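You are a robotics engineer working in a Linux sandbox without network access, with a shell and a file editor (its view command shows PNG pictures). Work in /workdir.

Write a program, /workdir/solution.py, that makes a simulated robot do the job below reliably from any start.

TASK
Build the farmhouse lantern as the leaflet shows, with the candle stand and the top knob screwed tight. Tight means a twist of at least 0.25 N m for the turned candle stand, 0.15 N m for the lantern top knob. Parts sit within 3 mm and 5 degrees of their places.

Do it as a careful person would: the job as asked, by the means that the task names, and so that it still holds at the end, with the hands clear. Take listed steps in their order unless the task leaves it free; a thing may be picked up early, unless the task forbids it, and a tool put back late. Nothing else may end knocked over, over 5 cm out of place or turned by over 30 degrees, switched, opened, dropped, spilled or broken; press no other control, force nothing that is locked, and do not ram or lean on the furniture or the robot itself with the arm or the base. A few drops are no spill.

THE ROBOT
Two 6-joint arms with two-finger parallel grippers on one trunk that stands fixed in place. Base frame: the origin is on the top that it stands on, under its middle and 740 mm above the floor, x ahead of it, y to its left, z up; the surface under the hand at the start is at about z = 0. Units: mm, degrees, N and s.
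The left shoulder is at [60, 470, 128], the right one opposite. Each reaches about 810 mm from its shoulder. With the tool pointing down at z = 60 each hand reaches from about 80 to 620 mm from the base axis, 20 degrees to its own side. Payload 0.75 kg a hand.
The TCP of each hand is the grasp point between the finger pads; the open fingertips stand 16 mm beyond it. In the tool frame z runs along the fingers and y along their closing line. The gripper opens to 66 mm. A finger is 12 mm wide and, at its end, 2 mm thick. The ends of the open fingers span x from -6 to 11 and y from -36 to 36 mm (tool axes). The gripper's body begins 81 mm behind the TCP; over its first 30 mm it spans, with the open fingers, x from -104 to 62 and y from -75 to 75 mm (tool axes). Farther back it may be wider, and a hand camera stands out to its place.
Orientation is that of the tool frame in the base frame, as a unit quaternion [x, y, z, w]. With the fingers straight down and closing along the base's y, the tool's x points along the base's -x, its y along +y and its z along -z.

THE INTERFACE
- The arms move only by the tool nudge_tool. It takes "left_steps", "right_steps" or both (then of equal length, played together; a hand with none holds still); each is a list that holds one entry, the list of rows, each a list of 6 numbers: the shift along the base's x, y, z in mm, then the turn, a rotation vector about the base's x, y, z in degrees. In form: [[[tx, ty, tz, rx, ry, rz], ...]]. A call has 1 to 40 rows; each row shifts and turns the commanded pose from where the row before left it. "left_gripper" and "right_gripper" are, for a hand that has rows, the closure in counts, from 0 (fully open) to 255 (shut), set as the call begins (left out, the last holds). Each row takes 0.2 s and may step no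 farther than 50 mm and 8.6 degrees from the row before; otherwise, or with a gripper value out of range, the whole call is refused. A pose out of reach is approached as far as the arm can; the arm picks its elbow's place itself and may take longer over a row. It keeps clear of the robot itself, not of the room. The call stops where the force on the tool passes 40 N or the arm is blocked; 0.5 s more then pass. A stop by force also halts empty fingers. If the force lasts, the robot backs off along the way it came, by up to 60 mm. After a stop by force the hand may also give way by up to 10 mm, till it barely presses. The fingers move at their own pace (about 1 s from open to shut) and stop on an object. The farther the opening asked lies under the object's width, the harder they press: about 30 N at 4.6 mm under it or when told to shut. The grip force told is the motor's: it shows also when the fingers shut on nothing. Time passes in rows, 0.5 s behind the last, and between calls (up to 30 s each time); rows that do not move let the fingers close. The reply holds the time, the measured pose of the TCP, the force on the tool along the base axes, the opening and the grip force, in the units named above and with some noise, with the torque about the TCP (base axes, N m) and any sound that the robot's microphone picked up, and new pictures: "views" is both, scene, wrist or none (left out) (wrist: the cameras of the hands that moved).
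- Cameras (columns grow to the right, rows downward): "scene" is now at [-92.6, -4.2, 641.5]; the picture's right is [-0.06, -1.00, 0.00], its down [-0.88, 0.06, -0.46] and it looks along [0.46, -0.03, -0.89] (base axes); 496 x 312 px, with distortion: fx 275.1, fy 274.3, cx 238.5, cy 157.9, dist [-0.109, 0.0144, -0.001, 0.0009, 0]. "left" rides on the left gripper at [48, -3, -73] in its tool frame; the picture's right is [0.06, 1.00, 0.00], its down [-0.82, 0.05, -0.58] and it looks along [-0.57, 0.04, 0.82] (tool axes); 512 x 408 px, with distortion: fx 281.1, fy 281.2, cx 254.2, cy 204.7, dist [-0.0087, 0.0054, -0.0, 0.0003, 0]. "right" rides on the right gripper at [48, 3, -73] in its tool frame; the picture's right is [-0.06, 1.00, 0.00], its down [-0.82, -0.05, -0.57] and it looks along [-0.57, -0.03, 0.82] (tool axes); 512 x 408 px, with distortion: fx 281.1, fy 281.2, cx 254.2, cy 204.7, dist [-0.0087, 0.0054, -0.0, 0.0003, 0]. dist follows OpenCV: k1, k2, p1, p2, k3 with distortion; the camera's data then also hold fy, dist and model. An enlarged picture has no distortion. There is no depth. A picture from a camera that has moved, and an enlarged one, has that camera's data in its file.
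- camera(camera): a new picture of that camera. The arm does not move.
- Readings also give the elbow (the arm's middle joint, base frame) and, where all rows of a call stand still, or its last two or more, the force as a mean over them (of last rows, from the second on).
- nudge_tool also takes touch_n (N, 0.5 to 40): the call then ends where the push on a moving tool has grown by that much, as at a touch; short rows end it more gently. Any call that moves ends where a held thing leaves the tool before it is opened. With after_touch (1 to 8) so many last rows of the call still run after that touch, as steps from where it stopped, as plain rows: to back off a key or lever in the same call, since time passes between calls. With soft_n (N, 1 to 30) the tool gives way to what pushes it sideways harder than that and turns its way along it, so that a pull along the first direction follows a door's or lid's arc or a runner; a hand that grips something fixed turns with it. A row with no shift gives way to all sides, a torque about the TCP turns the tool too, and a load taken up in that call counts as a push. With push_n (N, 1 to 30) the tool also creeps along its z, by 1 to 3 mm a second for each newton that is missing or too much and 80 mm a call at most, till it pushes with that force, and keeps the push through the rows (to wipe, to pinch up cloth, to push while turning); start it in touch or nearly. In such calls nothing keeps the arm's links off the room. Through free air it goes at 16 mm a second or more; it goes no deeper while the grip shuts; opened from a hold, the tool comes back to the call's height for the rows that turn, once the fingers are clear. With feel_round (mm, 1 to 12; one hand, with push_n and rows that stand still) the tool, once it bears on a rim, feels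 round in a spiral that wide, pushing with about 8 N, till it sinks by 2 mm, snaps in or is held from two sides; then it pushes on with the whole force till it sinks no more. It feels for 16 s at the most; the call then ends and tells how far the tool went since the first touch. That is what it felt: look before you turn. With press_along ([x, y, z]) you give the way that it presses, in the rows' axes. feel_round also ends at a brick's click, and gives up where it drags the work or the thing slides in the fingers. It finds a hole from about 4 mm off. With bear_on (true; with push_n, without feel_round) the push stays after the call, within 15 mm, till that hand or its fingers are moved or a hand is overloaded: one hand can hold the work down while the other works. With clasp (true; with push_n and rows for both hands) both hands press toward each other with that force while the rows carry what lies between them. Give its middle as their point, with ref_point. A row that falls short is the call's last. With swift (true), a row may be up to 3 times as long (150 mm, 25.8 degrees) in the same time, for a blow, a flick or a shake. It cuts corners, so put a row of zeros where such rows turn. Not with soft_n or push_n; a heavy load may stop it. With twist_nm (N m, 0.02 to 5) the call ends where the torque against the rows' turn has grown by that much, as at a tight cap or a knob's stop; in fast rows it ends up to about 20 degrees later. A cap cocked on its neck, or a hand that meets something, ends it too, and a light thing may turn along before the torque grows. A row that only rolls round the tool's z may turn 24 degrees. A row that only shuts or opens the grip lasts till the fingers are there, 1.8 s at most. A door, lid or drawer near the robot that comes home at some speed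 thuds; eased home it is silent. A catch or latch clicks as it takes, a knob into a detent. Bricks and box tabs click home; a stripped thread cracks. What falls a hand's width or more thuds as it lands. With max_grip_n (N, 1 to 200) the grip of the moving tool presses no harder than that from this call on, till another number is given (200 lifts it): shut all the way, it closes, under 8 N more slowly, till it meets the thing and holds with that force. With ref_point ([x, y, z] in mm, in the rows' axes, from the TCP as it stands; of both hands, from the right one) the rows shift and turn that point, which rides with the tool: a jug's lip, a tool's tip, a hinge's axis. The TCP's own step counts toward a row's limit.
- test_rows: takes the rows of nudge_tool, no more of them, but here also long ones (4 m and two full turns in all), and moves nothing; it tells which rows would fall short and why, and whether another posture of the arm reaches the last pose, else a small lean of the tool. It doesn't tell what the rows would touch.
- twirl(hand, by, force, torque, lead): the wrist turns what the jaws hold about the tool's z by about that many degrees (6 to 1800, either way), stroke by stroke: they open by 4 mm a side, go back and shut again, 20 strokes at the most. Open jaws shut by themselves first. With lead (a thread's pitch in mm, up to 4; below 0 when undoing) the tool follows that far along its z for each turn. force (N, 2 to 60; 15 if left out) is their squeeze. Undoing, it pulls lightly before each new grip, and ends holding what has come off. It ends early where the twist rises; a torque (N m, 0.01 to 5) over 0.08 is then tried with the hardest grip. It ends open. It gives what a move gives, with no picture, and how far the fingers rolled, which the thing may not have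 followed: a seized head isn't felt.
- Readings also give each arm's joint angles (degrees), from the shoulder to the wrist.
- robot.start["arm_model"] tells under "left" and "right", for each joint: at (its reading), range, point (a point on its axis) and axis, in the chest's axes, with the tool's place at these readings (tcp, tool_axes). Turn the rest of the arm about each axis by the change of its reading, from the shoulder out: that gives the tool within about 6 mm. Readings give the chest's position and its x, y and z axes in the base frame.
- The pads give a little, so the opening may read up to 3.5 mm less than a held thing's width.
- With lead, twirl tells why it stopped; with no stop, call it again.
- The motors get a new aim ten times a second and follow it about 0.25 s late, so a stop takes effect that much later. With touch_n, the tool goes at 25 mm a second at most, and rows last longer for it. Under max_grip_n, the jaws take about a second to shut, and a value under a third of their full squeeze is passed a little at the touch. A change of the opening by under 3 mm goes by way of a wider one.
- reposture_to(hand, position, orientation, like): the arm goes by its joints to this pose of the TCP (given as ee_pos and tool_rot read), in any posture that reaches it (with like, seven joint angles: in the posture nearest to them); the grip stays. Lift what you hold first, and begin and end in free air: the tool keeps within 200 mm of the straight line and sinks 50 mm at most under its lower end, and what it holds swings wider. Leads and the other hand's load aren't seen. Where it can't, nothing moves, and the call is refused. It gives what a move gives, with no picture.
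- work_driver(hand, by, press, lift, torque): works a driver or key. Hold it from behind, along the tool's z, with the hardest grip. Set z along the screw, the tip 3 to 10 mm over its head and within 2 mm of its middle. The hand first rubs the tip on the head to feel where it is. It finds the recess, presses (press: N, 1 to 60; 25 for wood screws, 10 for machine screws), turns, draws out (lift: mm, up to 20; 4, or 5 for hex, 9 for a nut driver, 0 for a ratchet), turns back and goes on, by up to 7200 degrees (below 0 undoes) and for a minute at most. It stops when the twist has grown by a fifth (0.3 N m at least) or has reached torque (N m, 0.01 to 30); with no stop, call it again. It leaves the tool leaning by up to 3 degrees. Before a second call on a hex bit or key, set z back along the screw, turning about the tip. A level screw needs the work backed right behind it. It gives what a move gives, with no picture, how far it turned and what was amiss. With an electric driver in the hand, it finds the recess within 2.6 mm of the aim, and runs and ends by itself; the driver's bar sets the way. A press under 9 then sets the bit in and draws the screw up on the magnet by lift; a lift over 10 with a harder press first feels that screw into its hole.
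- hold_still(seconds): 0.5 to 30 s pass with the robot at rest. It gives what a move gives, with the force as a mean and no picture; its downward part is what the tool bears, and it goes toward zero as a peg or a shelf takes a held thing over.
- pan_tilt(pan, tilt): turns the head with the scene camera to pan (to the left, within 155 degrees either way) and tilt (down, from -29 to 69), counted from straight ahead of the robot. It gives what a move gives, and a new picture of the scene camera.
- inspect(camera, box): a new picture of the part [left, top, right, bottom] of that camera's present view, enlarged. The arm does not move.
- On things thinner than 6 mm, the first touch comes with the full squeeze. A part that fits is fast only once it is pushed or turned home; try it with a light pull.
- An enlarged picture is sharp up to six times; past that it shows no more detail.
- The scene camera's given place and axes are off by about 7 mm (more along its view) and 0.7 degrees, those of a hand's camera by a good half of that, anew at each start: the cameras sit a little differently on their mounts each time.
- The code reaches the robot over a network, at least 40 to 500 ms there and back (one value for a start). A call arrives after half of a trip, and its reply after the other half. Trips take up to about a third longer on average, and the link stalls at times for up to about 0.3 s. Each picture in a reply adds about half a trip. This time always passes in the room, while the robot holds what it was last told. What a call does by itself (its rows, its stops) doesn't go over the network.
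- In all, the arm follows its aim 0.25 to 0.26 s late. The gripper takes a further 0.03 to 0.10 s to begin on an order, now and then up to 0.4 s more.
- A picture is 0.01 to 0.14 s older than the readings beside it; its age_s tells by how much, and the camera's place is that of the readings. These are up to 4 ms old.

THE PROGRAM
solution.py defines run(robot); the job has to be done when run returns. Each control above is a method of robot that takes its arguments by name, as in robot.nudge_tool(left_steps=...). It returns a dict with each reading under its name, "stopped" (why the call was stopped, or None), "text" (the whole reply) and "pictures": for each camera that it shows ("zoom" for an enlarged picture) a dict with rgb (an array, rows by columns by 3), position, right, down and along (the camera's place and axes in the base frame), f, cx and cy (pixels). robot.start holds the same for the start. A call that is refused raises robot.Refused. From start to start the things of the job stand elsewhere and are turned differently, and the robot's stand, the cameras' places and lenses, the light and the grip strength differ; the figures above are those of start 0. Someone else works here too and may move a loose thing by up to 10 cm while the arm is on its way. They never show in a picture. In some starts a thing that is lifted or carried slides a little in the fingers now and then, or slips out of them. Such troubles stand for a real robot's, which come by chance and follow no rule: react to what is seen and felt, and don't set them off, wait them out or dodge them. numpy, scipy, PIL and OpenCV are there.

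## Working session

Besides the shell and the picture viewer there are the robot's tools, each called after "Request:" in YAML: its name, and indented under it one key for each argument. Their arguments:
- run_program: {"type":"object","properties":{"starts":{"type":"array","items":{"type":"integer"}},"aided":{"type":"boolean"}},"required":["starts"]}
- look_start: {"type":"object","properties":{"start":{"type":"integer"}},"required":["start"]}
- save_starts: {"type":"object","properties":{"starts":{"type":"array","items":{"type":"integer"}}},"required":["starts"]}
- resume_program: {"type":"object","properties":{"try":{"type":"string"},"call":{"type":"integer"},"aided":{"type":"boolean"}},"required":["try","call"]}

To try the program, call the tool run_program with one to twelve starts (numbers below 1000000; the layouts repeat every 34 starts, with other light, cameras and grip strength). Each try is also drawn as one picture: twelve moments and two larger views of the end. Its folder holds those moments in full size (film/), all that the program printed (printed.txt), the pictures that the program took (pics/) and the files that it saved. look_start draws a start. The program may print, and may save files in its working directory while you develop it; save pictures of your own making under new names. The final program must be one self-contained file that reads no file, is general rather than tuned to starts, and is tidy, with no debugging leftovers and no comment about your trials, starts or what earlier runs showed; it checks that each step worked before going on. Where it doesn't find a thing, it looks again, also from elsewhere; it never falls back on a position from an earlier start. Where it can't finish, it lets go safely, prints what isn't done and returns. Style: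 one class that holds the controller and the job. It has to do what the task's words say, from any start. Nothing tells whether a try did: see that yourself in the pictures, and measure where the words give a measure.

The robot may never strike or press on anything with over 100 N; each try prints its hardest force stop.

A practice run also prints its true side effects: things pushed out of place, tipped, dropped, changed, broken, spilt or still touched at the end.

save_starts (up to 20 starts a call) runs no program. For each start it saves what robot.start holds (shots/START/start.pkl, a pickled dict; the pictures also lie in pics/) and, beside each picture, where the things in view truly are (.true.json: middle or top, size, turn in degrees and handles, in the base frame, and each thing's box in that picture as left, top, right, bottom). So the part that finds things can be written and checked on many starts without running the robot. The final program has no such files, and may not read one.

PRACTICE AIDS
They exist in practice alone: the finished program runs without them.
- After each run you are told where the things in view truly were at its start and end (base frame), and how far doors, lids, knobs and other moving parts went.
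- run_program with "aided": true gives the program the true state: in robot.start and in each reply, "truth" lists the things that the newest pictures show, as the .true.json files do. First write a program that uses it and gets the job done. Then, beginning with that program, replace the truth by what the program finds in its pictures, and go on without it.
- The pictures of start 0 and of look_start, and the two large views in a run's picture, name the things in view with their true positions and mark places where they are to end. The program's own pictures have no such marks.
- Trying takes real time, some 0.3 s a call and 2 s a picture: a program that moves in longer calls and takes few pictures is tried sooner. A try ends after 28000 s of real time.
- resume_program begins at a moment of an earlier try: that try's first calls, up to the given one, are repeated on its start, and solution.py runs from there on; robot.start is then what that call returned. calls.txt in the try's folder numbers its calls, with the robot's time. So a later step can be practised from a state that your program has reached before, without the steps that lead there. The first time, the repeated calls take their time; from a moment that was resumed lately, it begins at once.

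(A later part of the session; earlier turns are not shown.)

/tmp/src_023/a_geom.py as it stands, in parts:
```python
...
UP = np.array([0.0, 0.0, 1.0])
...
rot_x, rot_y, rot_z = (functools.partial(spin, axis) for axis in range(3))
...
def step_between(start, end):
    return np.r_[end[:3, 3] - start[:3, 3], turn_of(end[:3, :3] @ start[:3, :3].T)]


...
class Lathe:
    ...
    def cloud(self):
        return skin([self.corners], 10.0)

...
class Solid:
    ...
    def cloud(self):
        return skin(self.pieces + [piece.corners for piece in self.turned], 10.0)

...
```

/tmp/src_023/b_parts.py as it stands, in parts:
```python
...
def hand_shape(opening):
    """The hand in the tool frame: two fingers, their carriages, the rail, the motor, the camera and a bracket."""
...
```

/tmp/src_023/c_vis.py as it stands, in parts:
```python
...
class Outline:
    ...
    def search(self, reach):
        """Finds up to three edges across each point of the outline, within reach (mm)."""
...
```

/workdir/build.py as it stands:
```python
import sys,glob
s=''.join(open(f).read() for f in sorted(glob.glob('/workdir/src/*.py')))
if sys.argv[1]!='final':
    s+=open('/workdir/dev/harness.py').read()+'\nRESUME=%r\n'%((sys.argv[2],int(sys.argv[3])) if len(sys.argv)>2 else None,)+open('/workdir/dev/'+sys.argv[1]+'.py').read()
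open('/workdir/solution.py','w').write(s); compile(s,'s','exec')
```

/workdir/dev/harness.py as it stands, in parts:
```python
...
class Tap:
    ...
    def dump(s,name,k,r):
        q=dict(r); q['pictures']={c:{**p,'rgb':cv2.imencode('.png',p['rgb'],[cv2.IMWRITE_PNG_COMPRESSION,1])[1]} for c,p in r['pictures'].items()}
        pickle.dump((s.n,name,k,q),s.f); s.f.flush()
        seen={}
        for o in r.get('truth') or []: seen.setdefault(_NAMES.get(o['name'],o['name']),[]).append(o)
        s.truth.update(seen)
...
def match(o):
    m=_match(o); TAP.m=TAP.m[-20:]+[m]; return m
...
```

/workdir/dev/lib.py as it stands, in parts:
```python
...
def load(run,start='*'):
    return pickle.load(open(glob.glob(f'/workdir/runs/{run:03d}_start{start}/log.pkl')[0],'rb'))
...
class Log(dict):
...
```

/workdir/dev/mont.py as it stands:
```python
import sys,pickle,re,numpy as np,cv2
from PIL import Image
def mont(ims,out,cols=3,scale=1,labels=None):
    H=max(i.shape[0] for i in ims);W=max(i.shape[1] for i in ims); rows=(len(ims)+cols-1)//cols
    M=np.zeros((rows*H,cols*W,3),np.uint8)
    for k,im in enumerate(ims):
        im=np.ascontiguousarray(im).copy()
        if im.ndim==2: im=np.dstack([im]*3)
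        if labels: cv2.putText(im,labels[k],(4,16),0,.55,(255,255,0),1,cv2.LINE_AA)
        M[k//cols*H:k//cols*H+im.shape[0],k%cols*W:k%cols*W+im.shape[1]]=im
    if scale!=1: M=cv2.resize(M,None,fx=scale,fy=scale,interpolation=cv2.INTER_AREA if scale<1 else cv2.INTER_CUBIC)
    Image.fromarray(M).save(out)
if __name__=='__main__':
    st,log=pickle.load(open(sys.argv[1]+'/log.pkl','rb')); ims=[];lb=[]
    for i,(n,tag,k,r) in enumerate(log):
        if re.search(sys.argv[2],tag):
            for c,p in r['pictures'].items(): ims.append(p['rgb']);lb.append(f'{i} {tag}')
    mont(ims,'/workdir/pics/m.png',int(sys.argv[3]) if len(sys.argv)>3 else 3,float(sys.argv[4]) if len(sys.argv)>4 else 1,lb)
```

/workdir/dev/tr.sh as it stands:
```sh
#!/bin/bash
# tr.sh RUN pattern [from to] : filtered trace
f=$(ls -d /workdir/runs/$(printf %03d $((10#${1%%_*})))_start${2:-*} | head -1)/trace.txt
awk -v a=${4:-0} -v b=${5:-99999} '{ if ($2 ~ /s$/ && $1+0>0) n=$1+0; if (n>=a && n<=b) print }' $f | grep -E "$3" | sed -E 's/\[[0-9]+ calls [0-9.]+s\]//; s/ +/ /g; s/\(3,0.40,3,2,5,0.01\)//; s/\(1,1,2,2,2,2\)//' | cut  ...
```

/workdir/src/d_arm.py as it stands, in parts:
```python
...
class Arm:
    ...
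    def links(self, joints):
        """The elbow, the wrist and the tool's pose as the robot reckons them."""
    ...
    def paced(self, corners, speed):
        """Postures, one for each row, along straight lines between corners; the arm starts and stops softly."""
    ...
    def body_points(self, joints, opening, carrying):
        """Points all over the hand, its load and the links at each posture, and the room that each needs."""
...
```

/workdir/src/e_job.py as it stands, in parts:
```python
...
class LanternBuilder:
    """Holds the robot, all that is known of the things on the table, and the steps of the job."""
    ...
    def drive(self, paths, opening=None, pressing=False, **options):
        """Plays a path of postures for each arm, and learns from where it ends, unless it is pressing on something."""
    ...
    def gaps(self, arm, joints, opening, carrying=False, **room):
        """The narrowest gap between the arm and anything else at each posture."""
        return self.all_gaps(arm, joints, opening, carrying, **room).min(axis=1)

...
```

```bash
cd /workdir && for s in 1 2 4 5; do echo == $s; grep -E 'CHECK' runs/024_start$s/trace.txt | awk '{printf "%s %s %s %s; ",$1,$2,$5,$7}'; echo; tail -1 runs/024_start$s/trace.txt; done; python3 - <<'E'
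import re,collections
c=collections.Counter();n=collections.Counter()
for l in open('/workdir/runs/024_start5/trace.txt'):
    m=re.match(r'\s*\d+\s+\d+s (\w+).*\[(\d+) calls ([\d.]+)s\]',l)
    if m: c[m[1]]+=float(m[3]); n[m[1]]+=1
print([(k,n[k],round(v)) for k,v in c.most_common()])
E
W=200 dev/tr.sh 24 5 '.' 128 165; grep -h 'out of reach' runs/024_start*/trace.txt | cut -c1-260 | head -8; cat runs/024_start5/printed.txt
```

```text
== 1
56 156s prepared 146s; 116 242s dish 233s; 148 291s stand 287s; 376 829s stand 776s; 407 874s votive 813s; 439 917s chimney 865s; 484 1004s rib 947s; 528 1098s rib 1040s; 564 1187s rib 1149s; 
 688  1210s END real 1318s cpu 274s
== 2
56 167s prepared 146s; 85 214s dish 203s; 115 271s stand 260s; 
6142 15403s END real 12987s cpu 783s
== 4
76 216s prepared 192s; 108 264s dish 246s; 141 315s stand 300s; 1161 2604s stand 2076s; 
1416  2897s END real 2268s cpu 253s
== 5
60 175s prepared 154s; 92 218s dish 211s; 128 273s stand 274s; 309 709s stand 692s; 346 768s votive 746s; 439 897s chimney 893s; 472 954s rib 949s; 788 1504s rib 1587s; 835 1592s rib 1675s; 1010 1947s rib 2154s; 1044 2007s block 2214s; 
1191  2080s END real 2353s cpu 561s
[('travel', 80, 168), ('put', 9, 137), ('look_at_floor', 90, 126), ('observe', 52, 85), ('sight_load', 74, 53), ('resurvey', 14, 50), ('screw', 1, 49), ('stroke', 16, 49), ('clear_hands', 14, 40), ('set_down', 4, 40), ('lower', 38, 28), ('pick', 13, 22), ('best_turn', 10, 20), ('survey', 1, 20), ('wiggle', 23, 17), ('sight_part', 46, 15), ('seated', 9, 15), ('best_stroke', 19, 12), ('turn_floor', 2, 7), ('best_carry', 23, 7), ('sight_floor', 14, 3), ('swing', 18, 1), ('calibrate_cameras', 1, 0), ('settle', 106, 0), ('locate', 26, 0), ('grip', 66, 0)]
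 128 273s observe right stand (1,1,2,2,2,1) -> bias [-0.6 1.9 0.3 0. -0.2 0.1] body [-0.1 -0.2 0.7 0.1 0. 0.2]
 r:flo 0.96/45 r:flo 0.97/103 s:flo 0.81/184 r:dis 0.85/99 r:dis 0.80/96 s:dis 0.84/154 r:sta 0.97/358 r:sta 0.90/356 s:sta 0.76/94
 rel [ 0.2 -0.2 65.7] true [ 0. 0. 65.] tilt 0.1/0 yaw -89.0
 128 273s seated right stand stand 5.50 -> True 
 128 273s put right stand -> 
 128 273s ==== CHECKPOINT stand real 274s
 128 273s best_stroke stand 372 -> (left,[ 0. -0. 57.],330) 
 129 282s travel right [-20.3 -36.4 102.5 3.6 104.5 -19.1] -> [-21. -36. 99.1 4.6 105.9 -19.6]
 130 288s travel left [ -55.7 24. 76.4 2.6 79. -162.5] 66 -> [ -55.5 25.4 75.8 2.6 80. -162.3]
 131 288s sight_part left stand 5 () -> . moved [-1.7 0.4 -0.5 -0.5 -0.3 -0. ] l:sta 0.92/353 like 0.43
 133 292s settle left [330.6 80.8 95.2] 1.50 -> [-0.1 -0.7 0.5 -0.2 -0.1 0.2]
 134 294s grip left 0 -> (56.8, 32.5)
 136 305s swing left [-0.8 0. 57.6] 318 11.00 -> [-56.1 26.5 78.7 4. 75.6 154.3] [332.5 82.8 92.8] F [ 1.9 -1.4 11.1] T [32. 18. 5.]
 137 306s grip left 66 -> (65.9, 0.1)
 141 308s look_at_floor -> 1.80 [332.4 84.1] 75.2 s:flo 0.46/338 s:sta 0.77/300
 141 308s stroke stand 360 11.00 1.30 -> (None,5.61) [334.0, 90.0, 64.0] y-44.0 t0 floor [334.0, 90.0, 22.0] y-104.0 t0
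 141 308s best_stroke stand 372 -> (left,[ 0. -0. 57.],330) 
 143 325s travel left [ -55.4 23.8 76.6 2.6 78.9 -166.6] 66 -> [ -54.7 23.8 76.4 1.3 79.3 -165.5]
 144 325s sight_part left stand 5 () -> . moved [-0.3 1.1 -1.7 -0.1 -0.4 -0. ] l:sta 0.93/350 like 0.47
 146 330s settle left [331.4 83.7 94. ] 1.50 -> [-0. -0.4 1.1 -0.1 -0.4 0. ]
 147 332s grip left 0 -> (56.8, 32.9)
 149 343s swing left [-0.3 0. 58.2] 318 11.00 -> [-55.9 26.4 79.1 3.7 75.6 150. ] [331.8 84.3 91.6] F [ 0.8 -1.2 11.1] T [23. 3. 6.]
 150 344s grip left 66 -> (65.9, 0.0)
 152 346s look_at_floor -> 1.73 [331. 85.2] 74.7 s:flo 0.51/330 s:sta 0.73/253
 152 346s stroke stand 360 11.00 1.30 -> (None,0.52) [334.0, 91.0, 63.0] y-4.0 t0 floor [334.0, 91.0, 22.0] y-105.0 t0
 152 346s best_stroke stand 372 -> (left,[ 0. -0. 57.],330) 
 154 360s travel left [ -55.5 23.5 77.1 2.6 78.7 -166.2] 66 -> [ -55.2 23.8 76.7 1.6 79.1 -165.8]
 155 360s sight_part left stand 5 () -> . moved [-0. 0.3 -2.6 -0.3 -0.4 -0. ] l:sta 0.92/351 like 0.45
 157 364s settle left [330.8 84.9 93.1] 1.50 -> [-1.2 -0.1 -1. 0.1 0.2 0.1]
 158 367s grip left 0 -> (56.8, 33.1)
 160 378s swing left [ 0.3 0. 56.1] 318 11.00 -> [-56.2 26.5 79.9 4.1 74.8 150.1] [330.4 84.4 87.5] F [ 3. -2.1 10.7] T [52. -4. 4.]
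 161 379s grip left 66 -> (66.0, 0.1)
 165 381s look_at_floor -> 0.78 [330.2 85.1] 74.6 s:flo 0.48/322 s:sta 0.67/204
 165 381s stroke stand 360 11.00 1.30 -> (None,0.00) [334.0, 91.0, 62.0] y38.0 t0 floor [334.0, 91.0, 22.0] y-105.0 t0
 165 381s best_stroke stand 372 -> (left,[ 0. -0. 57.],330) 
EXC Mishap('no hand can take the roof to its place')
```

```bash
cd /workdir && grep -l test_rows runs/*/calls.txt; grep -h '!!' runs/02[0-4]_start*/trace.txt | cut -c12-330 | sed -E 's/[0-9.-]+/N/g' | sort | uniq -c | sort -rn | head -30; grep -n '!!.*reach' runs/024_start*/trace.txt | cut -c1-300 | head -20
```

```text
runs/003_start0/calls.txt
    374     !! nudge_tool stopped in row N (left hand): the torque grew by the amount asked
     31     !! nudge_tool stops so far: N
      9     !! nudge_tool stopped in row N (right hand): the torque grew by the amount asked
      1     !! nudge_tool stops so far: N|stopped in row N (right hand): the arm was blocked (hand on something outside)
      1     !! nudge_tool stopped in row N (right hand): the held thing left the tool
      1     !! nudge_tool heard: thud
```

```bash
cd /workdir/dev && python3 - <<'E'
from lib import *
log=load(3)
for n,t,k,r in log:
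    if 'rows' in r['text'][:60] or 'short' in r['text']: print(n,t,str(k)[:200],'\n',r['text'][:700],'\n',[x for x in r if x not in('pictures','text')]); 
E
grep test_rows ../runs/003_start0/calls.txt | head -3 | cut -c1-300; grep -n 'reach' ../runs/024_start*/trace.txt | cut -c1-300 | head; python3 - <<'E'
from lib import *
for run in ('024_5','024_4'):
    L=Log(run)
    for n in sorted(L):
        t=L[n][2]['text']
        if 'reach' in t or 'short' in t: print(run,n,[l for l in t.split('\n') if 'reach' in l or 'short' in l], L[n][2]['right_joint angles'])
    del L
E
```

```text
50 58.8 s test_rows
024_5 353 ["right hand out of reach, approached as far as the arm can: row 2 (row 2: the arm would meet the robot's body; short by 18.0 mm and 0.0 degrees)"] [61.7, -15.2, 0.0, 148.8, -34.4, 70.0, 138.4]
024_5 354 ["right hand out of reach, approached as far as the arm can: row 1 (row 1: the arm would meet the robot's body; short by 4.0 mm and 0.0 degrees)"] [61.7, -15.2, 0.0, 148.8, -34.4, 70.0, 138.4]
024_5 355 ["right hand out of reach, approached as far as the arm can: row 1 (row 1: the arm would meet the robot's body; short by 5.0 mm and 0.0 degrees)"] [61.7, -15.2, 0.0, 148.8, -34.4, 70.0, 138.4]
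024_5 356 ["right hand out of reach, approached as far as the arm can: row 1 (row 1: the arm would meet the robot's body; short by 4.0 mm and 0.0 degrees)"] [61.7, -15.2, 0.0, 148.8, -34.4, 70.0, 138.4]
024_4 1167 ["right hand out of reach, approached as far as the arm can: row 3 (row 3: the arm would meet the robot's body; short by 14.0 mm and 0.0 degrees)"] [93.0, -11.6, 0.0, 146.1, -26.8, 77.3, 148.8]
024_4 1168 ["right hand out of reach, approached as far as the arm can: row 1 (row 1: the arm would meet the robot's body; short by 4.0 mm and 0.0 degrees)"] [93.0, -11.6, 0.0, 146.2, -26.8, 77.3, 148.8]
024_4 1169 ["right hand out of reach, approached as far as the arm can: row 1 (row 1: the arm would meet the robot's body; short by 4.0 mm and 0.0 degrees)"] [93.0, -11.6, 0.0, 146.2, -26.8, 77.3, 148.8]
024_4 1170 ["right hand out of reach, approached as far as the arm can: row 1 (row 1: the arm would meet the robot's body; short by 5.0 mm and 0.0 degrees)"] [93.0, -11.6, 0.0, 146.2, -26.8, 77.3, 148.8]
024_4 1172 ["right hand out of reach, approached as far as the arm can: row 1 (row 1: the arm would meet the robot's body; short by 6.0 mm and 0.0 degrees)"] [93.0, -11.5, 0.0, 146.2, -26.8, 77.3, 148.8]
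024_4 1173 ["right hand out of reach, approached as far as the arm can: row 1 (row 1: the arm would meet the robot's body; short by 6.0 mm and 0.0 degrees)"] [93.0, -11.5, 0.0, 146.2, -26.8, 77.3, 148.8]
024_4 1174 ["right hand out of reach, approached as far as the arm can: row 1 (row 1: the arm would meet the robot's body; short by 6.0 mm and 0.0 degrees)"] [93.0, -11.5, 0.0, 146.3, -26.8, 77.2, 148.8]
024_4 1175 ["right hand out of reach, approached as far as the arm can: row 1 (row 1: the arm would meet the robot's body; short by 6.0 mm and 0.0 degrees)"] [93.0, -11.5, 0.0, 146.3, -26.8, 77.2, 148.8]
024_4 1197 ["right hand out of reach, approached as far as the arm can: row 3 (row 3: the arm would meet the robot's body; short by 3.0 mm and 0.0 degrees)"] [1.3, -9.2, 0.0, 145.2, 28.0, 75.8, -150.6]
024_4 1198 ["right hand out of reach, approached as far as the arm can: row 1 (row 1: the arm would meet the robot's body; short by 5.0 mm and 0.0 degrees)"] [1.3, -9.2, 0.0, 145.2, 28.0, 75.7, -150.6]
024_4 1199 ["right hand out of reach, approached as far as the arm can: row 2 (row 2: the arm would meet the robot's body; short by 5.0 mm and 1.0 degrees)"] [1.5, -9.1, 0.0, 145.4, 28.1, 75.6, -150.6]
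024_4 1200 ["right hand out of reach, approached as far as the arm can: row 2 (row 2: the arm would meet the robot's body; short by 5.0 mm and 1.0 degrees)"] [1.5, -9.1, 0.0, 145.4, 28.1, 75.6, -150.6]
024_4 1202 ["right hand out of reach, approached as far as the arm can: row 1 (row 1: the arm would meet the robot's body; short by 6.0 mm and 0.0 degrees)"] [1.5, -9.1, 0.0, 145.5, 28.1, 75.6, -150.6]
024_4 1203 ["right hand out of reach, approached as far as the arm can: row 1 (row 1: the arm would meet the robot's body; short by 4.0 mm and 0.0 degrees)"] [1.5, -9.1, 0.0, 145.5, 28.1, 75.6, -150.6]
024_4 1204 ["right hand out of reach, approached as far as the arm can: row 1 (row 1: the arm would meet the robot's body; short by 4.0 mm and 0.0 degrees)"] [1.5, -9.1, 0.0, 145.5, 28.1, 75.6, -150.6]
024_4 1205 ["right hand out of reach, approached as far as the arm can: row 1 (row 1: the arm would meet the robot's body; short by 4.0 mm and 0.0 degrees)"] [1.5, -9.1, 0.0, 145.5, 28.1, 75.5, -150.6]
024_4 1227 ["right hand out of reach, approached as far as the arm can: row 3 (row 3: the arm would meet the robot's body; short by 3.0 mm and 0.0 degrees)"] [1.2, -8.6, 0.0, 145.1, 28.1, 76.2, -150.9]
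024_4 1228 ["right hand out of reach, approached as far as the arm can: row 1 (row 1: the arm would meet the robot's body; short by 4.0 mm and 0.0 degrees)"] [1.2, -8.6, 0.0, 145.3, 28.1, 75.8, -151.2]
024_4 1229 ["right hand out of reach, approached as far as the arm can: row 2 (row 2: the arm would meet the robot's body; short by 5.0 mm and 1.0 degrees)"] [1.2, -8.6, 0.0, 145.3, 28.1, 75.8, -151.2]
024_4 1230 ["right hand out of reach, approached as far as the arm can: row 2 (row 2: the arm would meet the robot's body; short by 5.0 mm and 1.0 degrees)"] [1.2, -8.6, 0.0, 145.4, 28.1, 75.8, -151.2]
024_4 1232 ["right hand out of reach, approached as far as the arm can: row 1 (row 1: the arm would meet the robot's body; short by 6.0 mm and 0.0 degrees)"] [1.2, -8.6, 0.0, 145.4, 28.1, 75.8, -151.2]
024_4 1233 ["right hand out of reach, approached as far as the arm can: row 1 (row 1: the arm would meet the robot's body; short by 7.0 mm and 0.0 degrees)"] [1.2, -8.5, 0.0, 145.4, 28.1, 75.8, -151.2]
024_4 1234 ["right hand out of reach, approached as far as the arm can: row 1 (row 1: the arm would meet the robot's body; short by 7.0 mm and 0.0 degrees)"] [1.2, -8.5, 0.0, 145.4, 28.1, 75.8, -151.2]
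024_4 1235 ["right hand out of reach, approached as far as the arm can: row 1 (row 1: the arm would meet the robot's body; short by 7.0 mm and 0.0 degrees)"] [1.2, -8.5, 0.0, 145.5, 28.2, 75.8, -151.2]
024_4 1257 ["right hand out of reach, approached as far as the arm can: row 3 (row 3: the arm would meet the robot's body; short by 3.0 mm and 0.0 degrees)"] [0.9, -8.5, 0.0, 144.9, 28.0, 76.5, -150.9]
024_4 1258 ["right hand out of reach, approached as far as the arm can: row 1 (row 1: the arm would meet the robot's body; short by 4.0 mm and 0.0 degrees)"] [1.1, -8.3, 0.0, 145.1, 28.2, 76.0, -151.0]
024_4 1259 ["right hand out of reach, approached as far as the arm can: row 2 (row 2: the arm would meet the robot's body; short by 4.0 mm and 1.0 degrees)"] [1.1, -8.3, 0.0, 145.1, 28.2, 76.0, -151.0]
024_4 1260 ["right hand out of reach, approached as far as the arm can: row 2 (row 2: the arm would meet the robot's body; short by 4.0 mm and 1.0 degrees)"] [1.1, -8.3, 0.0, 145.2, 28.2, 76.0, -151.0]
024_4 1262 ["right hand out of reach, approached as far as the arm can: row 1 (row 1: the arm would meet the robot's body; short by 6.0 mm and 0.0 degrees)"] [1.1, -8.3, 0.0, 145.2, 28.2, 76.0, -151.0]
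024_4 1263 ["right hand out of reach, approached as far as the arm can: row 1 (row 1: the arm would meet the robot's body; short by 4.0 mm and 0.0 degrees)"] [1.1, -8.3, 0.0, 145.2, 28.2, 76.0, -151.0]
024_4 1264 ["right hand out of reach, approached as far as the arm can: row 1 (row 1: the arm would meet the robot's body; short by 7.0 mm and 0.0 degrees)"] [1.1, -8.3, 0.0, 145.2, 28.2, 76.0, -151.0]
024_4 1265 ["right hand out of reach, approached as far as the arm can: row 1 (row 1: the arm would meet the robot's body; short by 7.0 mm and 0.0 degrees)"] [1.1, -8.2, 0.0, 145.2, 28.2, 75.9, -151.0]
024_4 1287 ["right hand out of reach, approached as far as the arm can: row 4 (row 4: the arm would meet the robot's body; short by 4.0 mm and 0.0 degrees)"] [1.1, -8.4, 0.0, 145.2, 28.1, 75.9, -151.0]
024_4 1288 ["right hand out of reach, approached as far as the arm can: row 1 (row 1: the arm would meet the robot's body; short by 4.0 mm and 0.0 degrees)"] [1.1, -8.4, 0.0, 145.2, 28.1, 75.9, -151.0]
024_4 1289 ["right hand out of reach, approached as far as the arm can: row 2 (row 2: the arm would meet the robot's body; short by 5.0 mm and 1.0 degrees)"] [1.1, -8.4, 0.0, 145.2, 28.1, 75.9, -151.0]
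024_4 1290 ["right hand out of reach, approached as far as the arm can: row 2 (row 2: the arm would meet the robot's body; short by 5.0 mm and 1.0 degrees)"] [1.1, -8.4, 0.0, 145.2, 28.1, 75.9, -151.0]
024_4 1292 ["right hand out of reach, approached as far as the arm can: row 1 (row 1: the arm would meet the robot's body; short by 6.0 mm and 0.0 degrees)"] [1.1, -8.4, 0.0, 145.3, 28.1, 75.9, -151.0]
024_4 1293 ["right hand out of reach, approached as far as the arm can: row 1 (row 1: the arm would meet the robot's body; short by 4.0 mm and 0.0 degrees)"] [1.1, -8.4, 0.0, 145.3, 28.1, 75.9, -151.0]
024_4 1294 ["right hand out of reach, approached as far as the arm can: row 1 (row 1: the arm would meet the robot's body; short by 4.0 mm and 0.0 degrees)"] [1.1, -8.4, 0.0, 145.3, 28.1, 75.9, -151.0]
024_4 1295 ["right hand out of reach, approached as far as the arm can: row 1 (row 1: the arm would meet the robot's body; short by 4.0 mm and 0.0 degrees)"] [1.1, -8.3, 0.0, 145.3, 28.1, 75.9, -151.0]
024_4 1317 ["right hand out of reach, approached as far as the arm can: row 3 (row 3: the arm would meet the robot's body; short by 3.0 mm and 0.0 degrees)"] [1.0, -8.4, 0.0, 145.0, 28.0, 76.0, -151.1]
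024_4 1318 ["right hand out of reach, approached as far as the arm can: row 1 (row 1: the arm would meet the robot's body; short by 4.0 mm and 0.0 degrees)"] [1.0, -8.4, 0.0, 145.1, 28.0, 75.9, -151.1]
024_4 1319 ["right hand out of reach, approached as far as the arm can: row 2 (row 2: the arm would meet the robot's body; short by 4.0 mm and 1.0 degrees)"] [1.0, -8.4, 0.0, 145.2, 28.0, 75.9, -151.1]
024_4 1320 ["right hand out of reach, approached as far as the arm can: row 2 (row 2: the arm would meet the robot's body; short by 4.0 mm and 1.0 degrees)"] [1.0, -8.4, 0.0, 145.2, 28.0, 75.9, -151.1]
024_4 1322 ["right hand out of reach, approached as far as the arm can: row 1 (row 1: the arm would meet the robot's body; short by 7.0 mm and 0.0 degrees)"] [1.0, -8.4, 0.0, 145.2, 28.0, 75.9, -151.1]
024_4 1323 ["right hand out of reach, approached as far as the arm can: row 1 (row 1: the arm would meet the robot's body; short by 4.0 mm and 0.0 degrees)"] [1.0, -8.4, 0.0, 145.2, 28.0, 75.9, -151.1]
024_4 1324 ["right hand out of reach, approached as far as the arm can: row 1 (row 1: the arm would meet the robot's body; short by 4.0 mm and 0.0 degrees)"] [1.0, -8.4, 0.0, 145.2, 28.0, 75.9, -151.1]
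024_4 1325 ["right hand out of reach, approached as far as the arm can: row 1 (row 1: the arm would meet the robot's body; short by 4.0 mm and 0.0 degrees)"] [1.0, -8.4, 0.0, 145.3, 28.0, 75.9, -151.1]
024_4 1347 ["right hand out of reach, approached as far as the arm can: row 4 (row 4: the arm would meet the robot's body; short by 4.0 mm and 0.0 degrees)"] [1.3, -8.7, 0.0, 145.1, 28.1, 76.1, -150.8]
024_4 1348 ["right hand out of reach, approached as far as the arm can: row 1 (row 1: the arm would meet the robot's body; short by 4.0 mm and 0.0 degrees)"] [1.4, -8.7, 0.0, 145.1, 28.1, 76.0, -150.8]
024_4 1349 ["right hand out of reach, approached as far as the arm can: row 2 (row 2: the arm would meet the robot's body; short by 5.0 mm and 1.0 degrees)"] [1.4, -8.7, 0.0, 145.1, 28.1, 76.0, -150.8]
024_4 1350 ["right hand out of reach, approached as far as the arm can: row 2 (row 2: the arm would meet the robot's body; short by 5.0 mm and 1.0 degrees)"] [1.4, -8.6, 0.0, 145.2, 28.1, 76.0, -150.8]
024_4 1352 ["right hand out of reach, approached as far as the arm can: row 1 (row 1: the arm would meet the robot's body; short by 6.0 mm and 0.0 degrees)"] [1.4, -8.6, 0.0, 145.2, 28.1, 76.0, -150.8]
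024_4 1353 ["right hand out of reach, approached as far as the arm can: row 1 (row 1: the arm would meet the robot's body; short by 4.0 mm and 0.0 degrees)"] [1.4, -8.6, 0.0, 145.2, 28.1, 76.0, -150.8]
024_4 1354 ["right hand out of reach, approached as far as the arm can: row 1 (row 1: the arm would meet the robot's body; short by 4.0 mm and 0.0 degrees)"] [1.4, -8.6, 0.0, 145.2, 28.1, 76.0, -150.8]
024_4 1355 ["right hand out of reach, approached as far as the arm can: row 1 (row 1: the arm would meet the robot's body; short by 4.0 mm and 0.0 degrees)"] [1.4, -8.6, 0.0, 145.2, 28.1, 76.0, -150.8]
024_4 1377 ["right hand out of reach, approached as far as the arm can: row 3 (row 3: the arm would meet the robot's body; short by 3.0 mm and 0.0 degrees)"] [0.9, -8.6, 0.0, 144.9, 28.0, 76.5, -150.8]
024_4 1378 ["right hand out of reach, approached as far as the arm can: row 1 (row 1: the arm would meet the robot's body; short by 4.0 mm and 0.0 degrees)"] [1.1, -8.4, 0.0, 145.0, 28.1, 76.2, -150.8]
024_4 1379 ["right hand out of reach, approached as far as the arm can: row 2 (row 2: the arm would meet the robot's body; short by 5.0 mm and 1.0 degrees)"] [1.1, -8.4, 0.0, 145.0, 28.2, 76.2, -150.8]
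024_4 1380 ["right hand out of reach, approached as far as the arm can: row 2 (row 2: the arm would meet the robot's body; short by 5.0 mm and 1.0 degrees)"] [1.1, -8.4, 0.0, 145.1, 28.2, 76.1, -150.9]
024_4 1382 ["right hand out of reach, approached as far as the arm can: row 1 (row 1: the arm would meet the robot's body; short by 6.0 mm and 0.0 degrees)"] [1.1, -8.4, 0.0, 145.1, 28.2, 76.1, -150.9]
024_4 1383 ["right hand out of reach, approached as far as the arm can: row 1 (row 1: the arm would meet the robot's body; short by 4.0 mm and 0.0 degrees)"] [1.1, -8.4, 0.0, 145.1, 28.2, 76.1, -150.9]
024_4 1384 ["right hand out of reach, approached as far as the arm can: row 1 (row 1: the arm would meet the robot's body; short by 4.0 mm and 0.0 degrees)"] [1.1, -8.4, 0.0, 145.2, 28.2, 76.1, -150.9]
024_4 1385 ["right hand out of reach, approached as far as the arm can: row 1 (row 1: the arm would meet the robot's body; short by 4.0 mm and 0.0 degrees)"] [1.1, -8.4, 0.0, 145.2, 28.2, 76.1, -150.9]
024_4 1407 ["right hand out of reach, approached as far as the arm can: row 4 (row 4: the arm would meet the robot's body; short by 4.0 mm and 0.0 degrees)"] [1.2, -8.0, 0.0, 145.0, 28.0, 76.0, -151.3]
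024_4 1408 ["right hand out of reach, approached as far as the arm can: row 1 (row 1: the arm would meet the robot's body; short by 4.0 mm and 0.0 degrees)"] [1.2, -8.0, 0.0, 145.0, 28.0, 76.0, -151.3]
024_4 1409 ["right hand out of reach, approached as far as the arm can: row 2 (row 2: the arm would meet the robot's body; short by 4.0 mm and 0.0 degrees)"] [1.2, -8.0, 0.0, 145.0, 28.1, 76.0, -151.3]
024_4 1410 ["right hand out of reach, approached as far as the arm can: row 2 (row 2: the arm would meet the robot's body; short by 4.0 mm and 0.0 degrees)"] [1.2, -8.0, 0.0, 145.1, 28.1, 76.0, -151.3]
024_4 1412 ["right hand out of reach, approached as far as the arm can: row 1 (row 1: the arm would meet the robot's body; short by 6.0 mm and 0.0 degrees)"] [1.2, -8.0, 0.0, 145.1, 28.1, 76.0, -151.3]
024_4 1413 ["right hand out of reach, approached as far as the arm can: row 1 (row 1: the arm would meet the robot's body; short by 4.0 mm and 0.0 degrees)"] [1.2, -8.0, 0.0, 145.1, 28.1, 76.0, -151.3]
024_4 1414 ["right hand out of reach, approached as far as the arm can: row 1 (row 1: the arm would meet the robot's body; short by 7.0 mm and 0.0 degrees)"] [1.2, -8.0, 0.0, 145.1, 28.1, 75.9, -151.3]
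024_4 1415 ["right hand out of reach, approached as far as the arm can: row 1 (row 1: the arm would meet the robot's body; short by 7.0 mm and 0.0 degrees)"] [1.2, -8.0, 0.0, 145.1, 28.1, 75.9, -151.3]Traceback (most recent call last):
  File "<stdin>", line 3, in <module>
ValueError: too many values to unpack (expected 4)
```

```bash
cd /workdir && cat > dev/x6.py <<'E'
def main(b):
    b.drive({arm: arm.paced([arm.aim, arm.home], 1.0) for arm in b.arms}, 66)
    b.drive({arm: arm.paced([arm.aim, np.array([-20.*arm.side,-15,110,0,80,0])], 1.0) for arm in b.arms}, 66)
    rng=np.random.default_rng(1); out=[]; t=time.time()
    while time.time()-t<170:
        steps={}; qs={}
        for arm in b.arms:
            while 1:
                q=rng.uniform([-110,-60,105,-80,25,-168],[110,35,168,80,121,168])
                P,sp=arm.body_points(q[None],66,False); P=P[0,:-22]
                pose=arm.links(q)[2]
                if P[:,2].min()<0 or pose[2,2]>0 or b.gaps(arm,q[None],66,without=b.fixtures[1:])[0]<10: continue
                d=np.hypot(*(P[:,:2]-arm.shoulder[:2]).T).min()
                if 45<d<150: break
            qs[arm.name]=q; steps[arm.name+'_steps']=[[step_between(arm.links(arm.joints)[2],pose).tolist()]]
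        for k in steps:
            try: txt=b.robot.r.test_rows(**{k:steps[k]})['text']
            except Exception as e: txt='EXC '+str(e)
            out.append((k[:-6],qs[k[:-6]],txt))
    pickle.dump(out,open('self.pkl','wb')); print(len(out))
E
python3 build.py x6
```

```text
(no output)
```

Request:
run_program:
  starts: [0]

```text
start 0: the program ran to its end; ended at 228 s after 736 calls; force stops 0; side effects: none; picture: runs/025_start0/film.png
truly, at the start (base frame, mm): lantern floor middle [384.0, 6.0, 22.0], turned -89.0 degrees; small glass dish middle [473.0, -357.0, 12.0], turned 169.0 degrees; flameless votive middle [471.0, -130.0, 29.0], turned 153.0 degrees; glass chimney middle [237.0, -446.0, 31.0], turned -175.0 degrees; lantern rib middle [317.0, 451.0, 13.0], turned -93.0 degrees; lantern rib middle [323.0, 403.0, 13.0], turned -93.0 degrees; lantern rib middle [312.0, 357.0, 13.0], turned -93.0 degrees; lantern rib middle [318.0, 310.0, 13.0], turned -93.0 degrees; lantern crown block middle [350.0, -205.0, 38.0], turned -90.0 degrees; tin lantern roof middle [273.0, -359.0, 13.0], turned 0.0 degrees; boxwood ring middle [160.0, 7.0, 7.0], turned -77.0 degrees; large spacer bead middle [126.0, -317.0, 10.0], turned -116.0 degrees; turned candle stand middle [441.0, -489.0, 27.0], turned -111.0 degrees; lantern top knob middle [242.0, 66.0, 20.0], turned 127.0 degrees; lantern rib tray middle [314.0, 380.0, 7.0], turned -93.0 degrees; lantern parts tray middle [370.0, -285.0, 7.0], turned -90.0 degrees
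truly, at the end (base frame, mm): lantern floor middle [384.0, 6.0, 22.0], turned -89.0 degrees; small glass dish middle [473.0, -357.0, 12.0], turned 169.0 degrees; flameless votive middle [471.0, -130.0, 29.0], turned 153.0 degrees; glass chimney middle [237.0, -446.0, 31.0], turned -175.0 degrees; lantern rib middle [317.0, 451.0, 13.0], turned -93.0 degrees; lantern rib middle [323.0, 403.0, 13.0], turned -93.0 degrees; lantern rib middle [312.0, 357.0, 13.0], turned -93.0 degrees; lantern rib middle [318.0, 310.0, 13.0], turned -93.0 degrees; lantern crown block middle [350.0, -205.0, 38.0], turned -90.0 degrees; tin lantern roof middle [273.0, -359.0, 13.0], turned 0.0 degrees; boxwood ring middle [160.0, 7.0, 7.0], turned -77.0 degrees; large spacer bead middle [126.0, -317.0, 10.0], turned -116.0 degrees; turned candle stand middle [441.0, -489.0, 27.0], turned -111.0 degrees; lantern top knob middle [242.0, 66.0, 20.0], turned 127.0 degrees; lantern rib tray middle [314.0, 380.0, 7.0], turned -93.0 degrees; lantern parts tray middle [370.0, -285.0, 7.0], turned -90.0 degrees
734
```

```bash
cd /workdir/dev && python3 - <<'E'
from lib import *
import re
D=pickle.load(open('/workdir/runs/025_start0/self.pkl','rb'))
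c=collections.Counter(re.sub(r'-?[\d.]+','N',t)[:260] for _,_,t in D)
for k,v in c.most_common(8): print(v,repr(k))
E
```

```text
557 'every row is in reach'
52 'left hand would fall short: row N (row N: joint N at its end (N is at the shoulder); short by N mm and N degrees; another posture of the arm reaches the last pose)'
51 'right hand would fall short: row N (row N: joint N at its end (N is at the shoulder); short by N mm and N degrees; another posture of the arm reaches the last pose)'
16 "right hand would fall short: row N (row N: the arm would meet the robot's body; short by N mm and N degrees; no clear posture reaches the last pose from here; it does with the tool turned by [N, N, N] degrees about the base axes)"
15 "left hand would fall short: row N (row N: the arm would meet the robot's body; short by N mm and N degrees; no clear posture reaches the last pose from here; it does with the tool turned by [N, N, N] degrees about the base axes)"
12 "right hand would fall short: row N (row N: the arm would meet the robot's body; short by N mm and N degrees; no clear posture reaches the last pose from here)"
8 "right hand would fall short: row N (row N: the arm would meet the robot's body; short by N mm and N degrees; another posture of the arm reaches the last pose)"
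8 "left hand would fall short: row N (row N: the arm would meet the robot's body; short by N mm and N degrees; another posture of the arm reaches the last pose)"
```

```bash
cd /workdir/dev && cat > t18.py <<'E'
from lib import *
import re
D=pickle.load(open('/workdir/runs/025_start0/self.pkl','rb'))
st=pickle.load(open('/workdir/shots/0/start.pkl','rb')); b=LanternBuilder(type('R',(),{'start':st})); A={a.name:a for a in b.arms}
rows=[]
for h,q,t in D:
    a=A[h]; a.errors[:]=0
    if 'at its end' in t: continue
    bad='body' in t; short=float(re.search(r'short by ([\d.]+) mm',t)[1]) if bad else 0
    P,_=a.body_points(q[None],66,False); P=P[0,:-22]; own=hand_shape(66).cloud
    g=b.gaps(a,q[None],66,ground=-50)[0]
    L=(P-a.shoulder*[1,1,0])@rot_z(q[0]); r=np.hypot(L[:,0],L[:,1])
    up=a.links(q)[0]; U=(P-a.shoulder)@(rot_z(q[0])@rot_y(q[1])); du=np.linalg.norm(U-np.clip(U[:,2:],0,300)*UP,axis=1)
    i=r.argmin(); rows.append((bad,short,g,r[i],L[i,2],du.min(),own[i],q,'no clear' in t))
ok=[r for r in rows if not r[0]]; bad=[r for r in rows if r[0]]
print('ok  gaps',np.percentile([r[2] for r in ok],[0,2,10,30]),'r',np.percentile([r[3] for r in ok],[0,2,10,30]),'du',np.percentile([r[5] for r in ok],[0,2,10,30]))
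for r in sorted(bad,key=lambda r:-r[2])[:32]: print('%5.0f g%4.0f r%4.0f z%4.0f du%4.0f'%r[1:6],r[6].round(),r[7].round(),r[8])
for q in ([61.7,-15.2,148.8,-34.4,70,138.4],[1.3,-9.2,145.2,28,75.8,-150.6]):
    a=b.right; q=np.array(q); P=a.body_points(q[None],50,False)[0][0,:-22]; L=(P-a.shoulder*[1,1,0]); r=np.hypot(L[:,0],L[:,1]); print(b.gaps(a,q[None],50,ground=-50),r.min(),L[r.argmin()],hand_shape(50).cloud[r.argmin()])
E
python3 t18.py
```

```text
ok  gaps [-30.08 -14.53   6.66  30.  ] r [43.27 45.66 53.94 73.63] du [ 54.76  65.06  91.38 123.61]
  164 g  30 r 108 z 141 du 109 [ -2. -36.  16.] [ -95.   -3.  133.  -26.  118. -132.] False
  287 g  30 r 142 z 127 du 142 [ 30.  63. -58.] [ 107.   -8.  141.   39.   74. -110.] False
  252 g  30 r 124 z 192 du 139 [ -24.   64. -112.] [-102.  -26.  147.  -54.   75.  -55.] False
  242 g  30 r 124 z 197 du 129 [  62.  -16. -102.] [-90. -12. 146. -54.  92.  53.] False
  274 g  30 r 145 z 250 du 166 [  24.  -32. -215.] [-96. -19. 152. -73.  55.  57.] False
  249 g  30 r 120 z 124 du 119 [ 30.  63. -58.] [-108.    9.  142.  -48.  104.   16.] False
  270 g  30 r 133 z 275 du 149 [  24.  -32. -215.] [109. -26. 150.  59.  53.  53.] False
  164 g  30 r 128 z 135 du 128 [ 30. -63. -81.] [ 70.  -6. 148.  60.  93. -19.] False
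   12 g  25 r 110 z  56 du 119 [ 9. 36. 16.] [-48.  -1. 137.  -9.  80. -42.] True
  129 g  23 r 106 z 105 du 106 [-21. -55. -30.] [-81. -10. 142. -11.  75. 135.] True
  290 g  22 r 107 z 111 du 108 [ 30. -63. -81.] [-88.  10. 152. -60.  98. 151.] False
   87 g  19 r 102 z 169 du 106 [  62.   16. -102.] [-97. -19. 151. -43.  77.  28.] False
   43 g  16 r  93 z  73 du  94 [ 9. 36. 16.] [-45. -15. 142.  -7.  80. -38.] True
   20 g  16 r  96 z 138 du  84 [-2. 36. 16.] [-14.  23. 129.   1. 114. -90.] True
   12 g  15 r  99 z  96 du 104 [  24.   64. -112.] [ 53. -10. 159. -59.  70.  24.] True
   11 g  12 r  97 z 155 du 101 [ 62. -16. -68.] [-72. -21. 145.  -6.  75.  39.] True
  223 g  11 r  90 z 208 du  94 [ -24.  -64. -112.] [ 85. -30. 152.  55.  83.  74.] False
  159 g  10 r  47 z 229 du 103 [  24.    7. -215.] [ 93. -51. 167.  52.  28. -44.] False
   11 g  10 r  96 z 131 du  95 [  62.  -16. -102.] [-10.   8. 156.  59.  90. -47.] True
   41 g   7 r  89 z 114 du  90 [  24.  -64. -112.] [ 92. -13. 161.  64.  84. -26.] True
   26 g   7 r  88 z  92 du  92 [  24.  -64. -112.] [-100.    0.  165.   72.   91.  -42.] True
    7 g   6 r  88 z  79 du 101 [-112.  -25. -132.] [ -3. -18. 160.  68.  41.  75.] True
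   66 g   4 r  93 z 108 du  94 [-31.  63. -58.] [  71.  -16.  152.   26.   63. -137.] True
  179 g   4 r  79 z 125 du  79 [ -2. -36.  16.] [-109.    3.  135.    2.  104.  131.] True
  267 g   2 r  89 z 208 du  93 [ -36.   32. -215.] [  89.  -16.  167.   77.   62. -150.] True
  207 g   2 r  83 z 197 du  93 [ -24.   64. -112.] [  99.  -33.  152.   33.   71. -130.] False
  166 g  -1 r  79 z 154 du  83 [-112.  -25.  -80.] [ 87. -10. 143.  28.  76. 127.] False
  239 g  -2 r  56 z 203 du  72 [ 62. -16. -68.] [-99. -18. 152. -47. 116.  75.] False
   23 g  -2 r  73 z 188 du  83 [-112.  -25.  -80.] [ 13. -25. 148. -11.  74. 152.] True
   93 g  -5 r  75 z  93 du  83 [  24.  -64. -112.] [ 58. -16. 165.  63.  68. -25.] True
  210 g  -6 r  79 z 119 du  79 [ 62.  16. -68.] [-98. -13. 151. -23.  72.  21.] True
  106 g  -8 r  77 z  93 du  83 [  62.  -16. -102.] [ 19.  15. 161.  62.  87. -75.] True
[25.29] 108.4719244591943 [ 88.61  62.57 145.46] [-24. -64. -81.]
[20.84] 109.07459224476624 [ 99.76  44.11 127.54] [-31.  55. -58.]
```

```bash
cd /workdir/dev && cat >> t18.py <<'E'
print('---')
for r in sorted([r for r in ok if r[4]<190 and r[3]<112],key=lambda r:r[3])[:22]: print('g%4.0f r%4.0f z%4.0f du%4.0f'%r[2:6],r[6].round(),r[7].round())
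print('---')
for r in sorted(ok,key=lambda r:r[5])[:8]: print('g%4.0f r%4.0f z%4.0f du%4.0f'%r[2:6],r[6].round(),r[7].round())
print('---')
for r in sorted([r for r in bad if r[1]<45],key=lambda r:-r[5])[8:]: print('%5.0f g%4.0f r%4.0f z%4.0f du%4.0f'%r[1:6],r[6].round(),r[7].round(),r[8])
E
python3 t18.py | sed -n '/---/,$p'
```

```text
---
g -22 r  45 z 174 du  62 [  24.   64. -112.] [ -59.  -43.  161.   47.   81. -115.]
g -28 r  45 z 176 du  56 [-112.  -25. -132.] [ -5. -35. 153.  48.  72. 113.]
g -16 r  46 z 169 du  59 [  62.   16. -102.] [-40. -49. 163. -55.  96.  53.]
g -25 r  50 z 166 du  60 [ -24.  -64. -112.] [ 20. -36. 161. -44.  77. 157.]
g -27 r  52 z 148 du  56 [-112.  -25. -132.] [ 64. -42. 157.   9.  35. 157.]
g -30 r  53 z  91 du  55 [-112.   25.  -80.] [ 42.  15. 151.  53.  93. 109.]
g -22 r  54 z 171 du  63 [ 30. -63. -58.] [ 37. -19. 150.  32.  95.  25.]
g -27 r  56 z 113 du  58 [-112.   25.  -80.] [-26. -12. 151. -44.  87. -89.]
g   3 r  59 z 187 du  74 [-112.  -25. -132.] [ -12.  -22.  155.  -73.   86. -138.]
g -19 r  59 z 117 du  59 [ 9. 36. 16.] [106.  -3. 144. -22. 102. -13.]
g  -3 r  59 z 188 du  83 [  24.   32. -215.] [ 22. -36. 168. -77.  25.  30.]
g -19 r  61 z 157 du  67 [ 30. -63. -81.] [ 92. -24. 158. -36.  79.  93.]
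g -15 r  61 z 144 du  61 [ 9. 33. 16.] [  2.   0. 136.  -8. 115.   5.]
g   5 r  62 z 189 du  72 [-31. -63. -58.] [ 33. -13. 148.  44. 114.  50.]
g -11 r  63 z 182 du  76 [  62.   16. -102.] [-71. -29. 162.  64. 102. -78.]
g -11 r  63 z 188 du  77 [ 30.  63. -81.] [  2. -40. 149. -29.  82. -28.]
g -13 r  63 z 144 du  57 [ -2. -36.  16.] [-58.  16. 137.  14. 112.  59.]
g  -6 r  64 z 187 du  79 [ 30. -63. -58.] [-64. -41. 145.   5.  80.  64.]
g -13 r  65 z 167 du  76 [-112.   25. -132.] [  -5.  -43.  155.  -63.   58. -111.]
g -15 r  65 z 153 du  67 [-26.  59. -44.] [ 35.  -6. 147. -31. 100. -60.]
g  -3 r  67 z 182 du  84 [ 30. -63. -58.] [-94. -32. 147. -32.  90. 102.]
g -11 r  67 z 176 du  73 [ 62.  16. -68.] [-30. -11. 154.  46. 104. -71.]
---
g -30 r  53 z  91 du  55 [-112.   25.  -80.] [ 42.  15. 151.  53.  93. 109.]
g -27 r  52 z 148 du  56 [-112.  -25. -132.] [ 64. -42. 157.   9.  35. 157.]
g -28 r  45 z 176 du  56 [-112.  -25. -132.] [ -5. -35. 153.  48.  72. 113.]
g -13 r  63 z 144 du  57 [ -2. -36.  16.] [-58.  16. 137.  14. 112.  59.]
g -27 r  56 z 113 du  58 [-112.   25.  -80.] [-26. -12. 151. -44.  87. -89.]
g -16 r  46 z 169 du  59 [  62.   16. -102.] [-40. -49. 163. -55.  96.  53.]
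g -19 r  59 z 117 du  59 [ 9. 36. 16.] [106.  -3. 144. -22. 102. -13.]
g -25 r  50 z 166 du  60 [ -24.  -64. -112.] [ 20. -36. 161. -44.  77. 157.]
---
   20 g  16 r  96 z 138 du  84 [-2. 36. 16.] [-14.  23. 129.   1. 114. -90.] True
   23 g  -2 r  73 z 188 du  83 [-112.  -25.  -80.] [ 13. -25. 148. -11.  74. 152.] True
   22 g -10 r  74 z 107 du  75 [-15.  62. -54.] [ 97. -18. 154. -34.  78. -40.] True
   13 g -11 r  68 z 253 du  71 [  24.  -32. -215.] [-32. -44. 161.  11.  50.  19.] True
   27 g -12 r  71 z 133 du  71 [ 30. -63. -81.] [ 25. -37. 156.  17.  59.  35.] True
   10 g -27 r  53 z  83 du  68 [-112.  -25.  -80.] [-32. -10. 156.  52.  91.  71.] True
    9 g -17 r  67 z 116 du  68 [  24.   64. -112.] [ 56. -11. 163. -59.  87.  21.] True
    6 g -13 r  59 z 186 du  66 [ 62.  16. -68.] [-29. -29. 150. -29.  92.  13.] True
   15 g -22 r  62 z 103 du  63 [  24.   64. -112.] [ -73.  -19.  168.   63.   76. -161.] True
   38 g -19 r  57 z 184 du  63 [ 30. -63. -58.] [101. -12. 151. -27.  96.  83.] True
   18 g -23 r  62 z 119 du  62 [  62.  -16. -102.] [-29.   6. 164.  58.  95. -71.] True
   23 g -15 r  46 z 186 du  60 [ 62.  16. -88.] [ 36. -46. 153.  13.  77. -27.] True
   18 g -27 r  54 z 155 du  58 [ -24.   64. -112.] [ 28. -41. 160. -26.  61. -74.] True
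   35 g -17 r  53 z 177 du  57 [-112.  -25. -132.] [  66.   -5.  157.  -51.   73. -158.] True
    9 g -21 r  61 z 150 du  57 [-21.  55. -30.] [ 58.  12. 148. -31. 107. -53.] True
    9 g -31 r  51 z 113 du  53 [-112.  -25. -132.] [ -34.  -39.  163.  -34.   26. -164.] True
   10 g -30 r  45 z 170 du  51 [-31.  63. -81.] [ -75.  -30.  155.   31.   86. -154.] True
   32 g -34 r  45 z 243 du  49 [ -23.  -32. -215.] [-11. -49. 165. -10.  46. 113.] True
   13 g -33 r  48 z 130 du  48 [  62.   16. -102.] [-34. -39. 166.  49.  77. -84.] True
```

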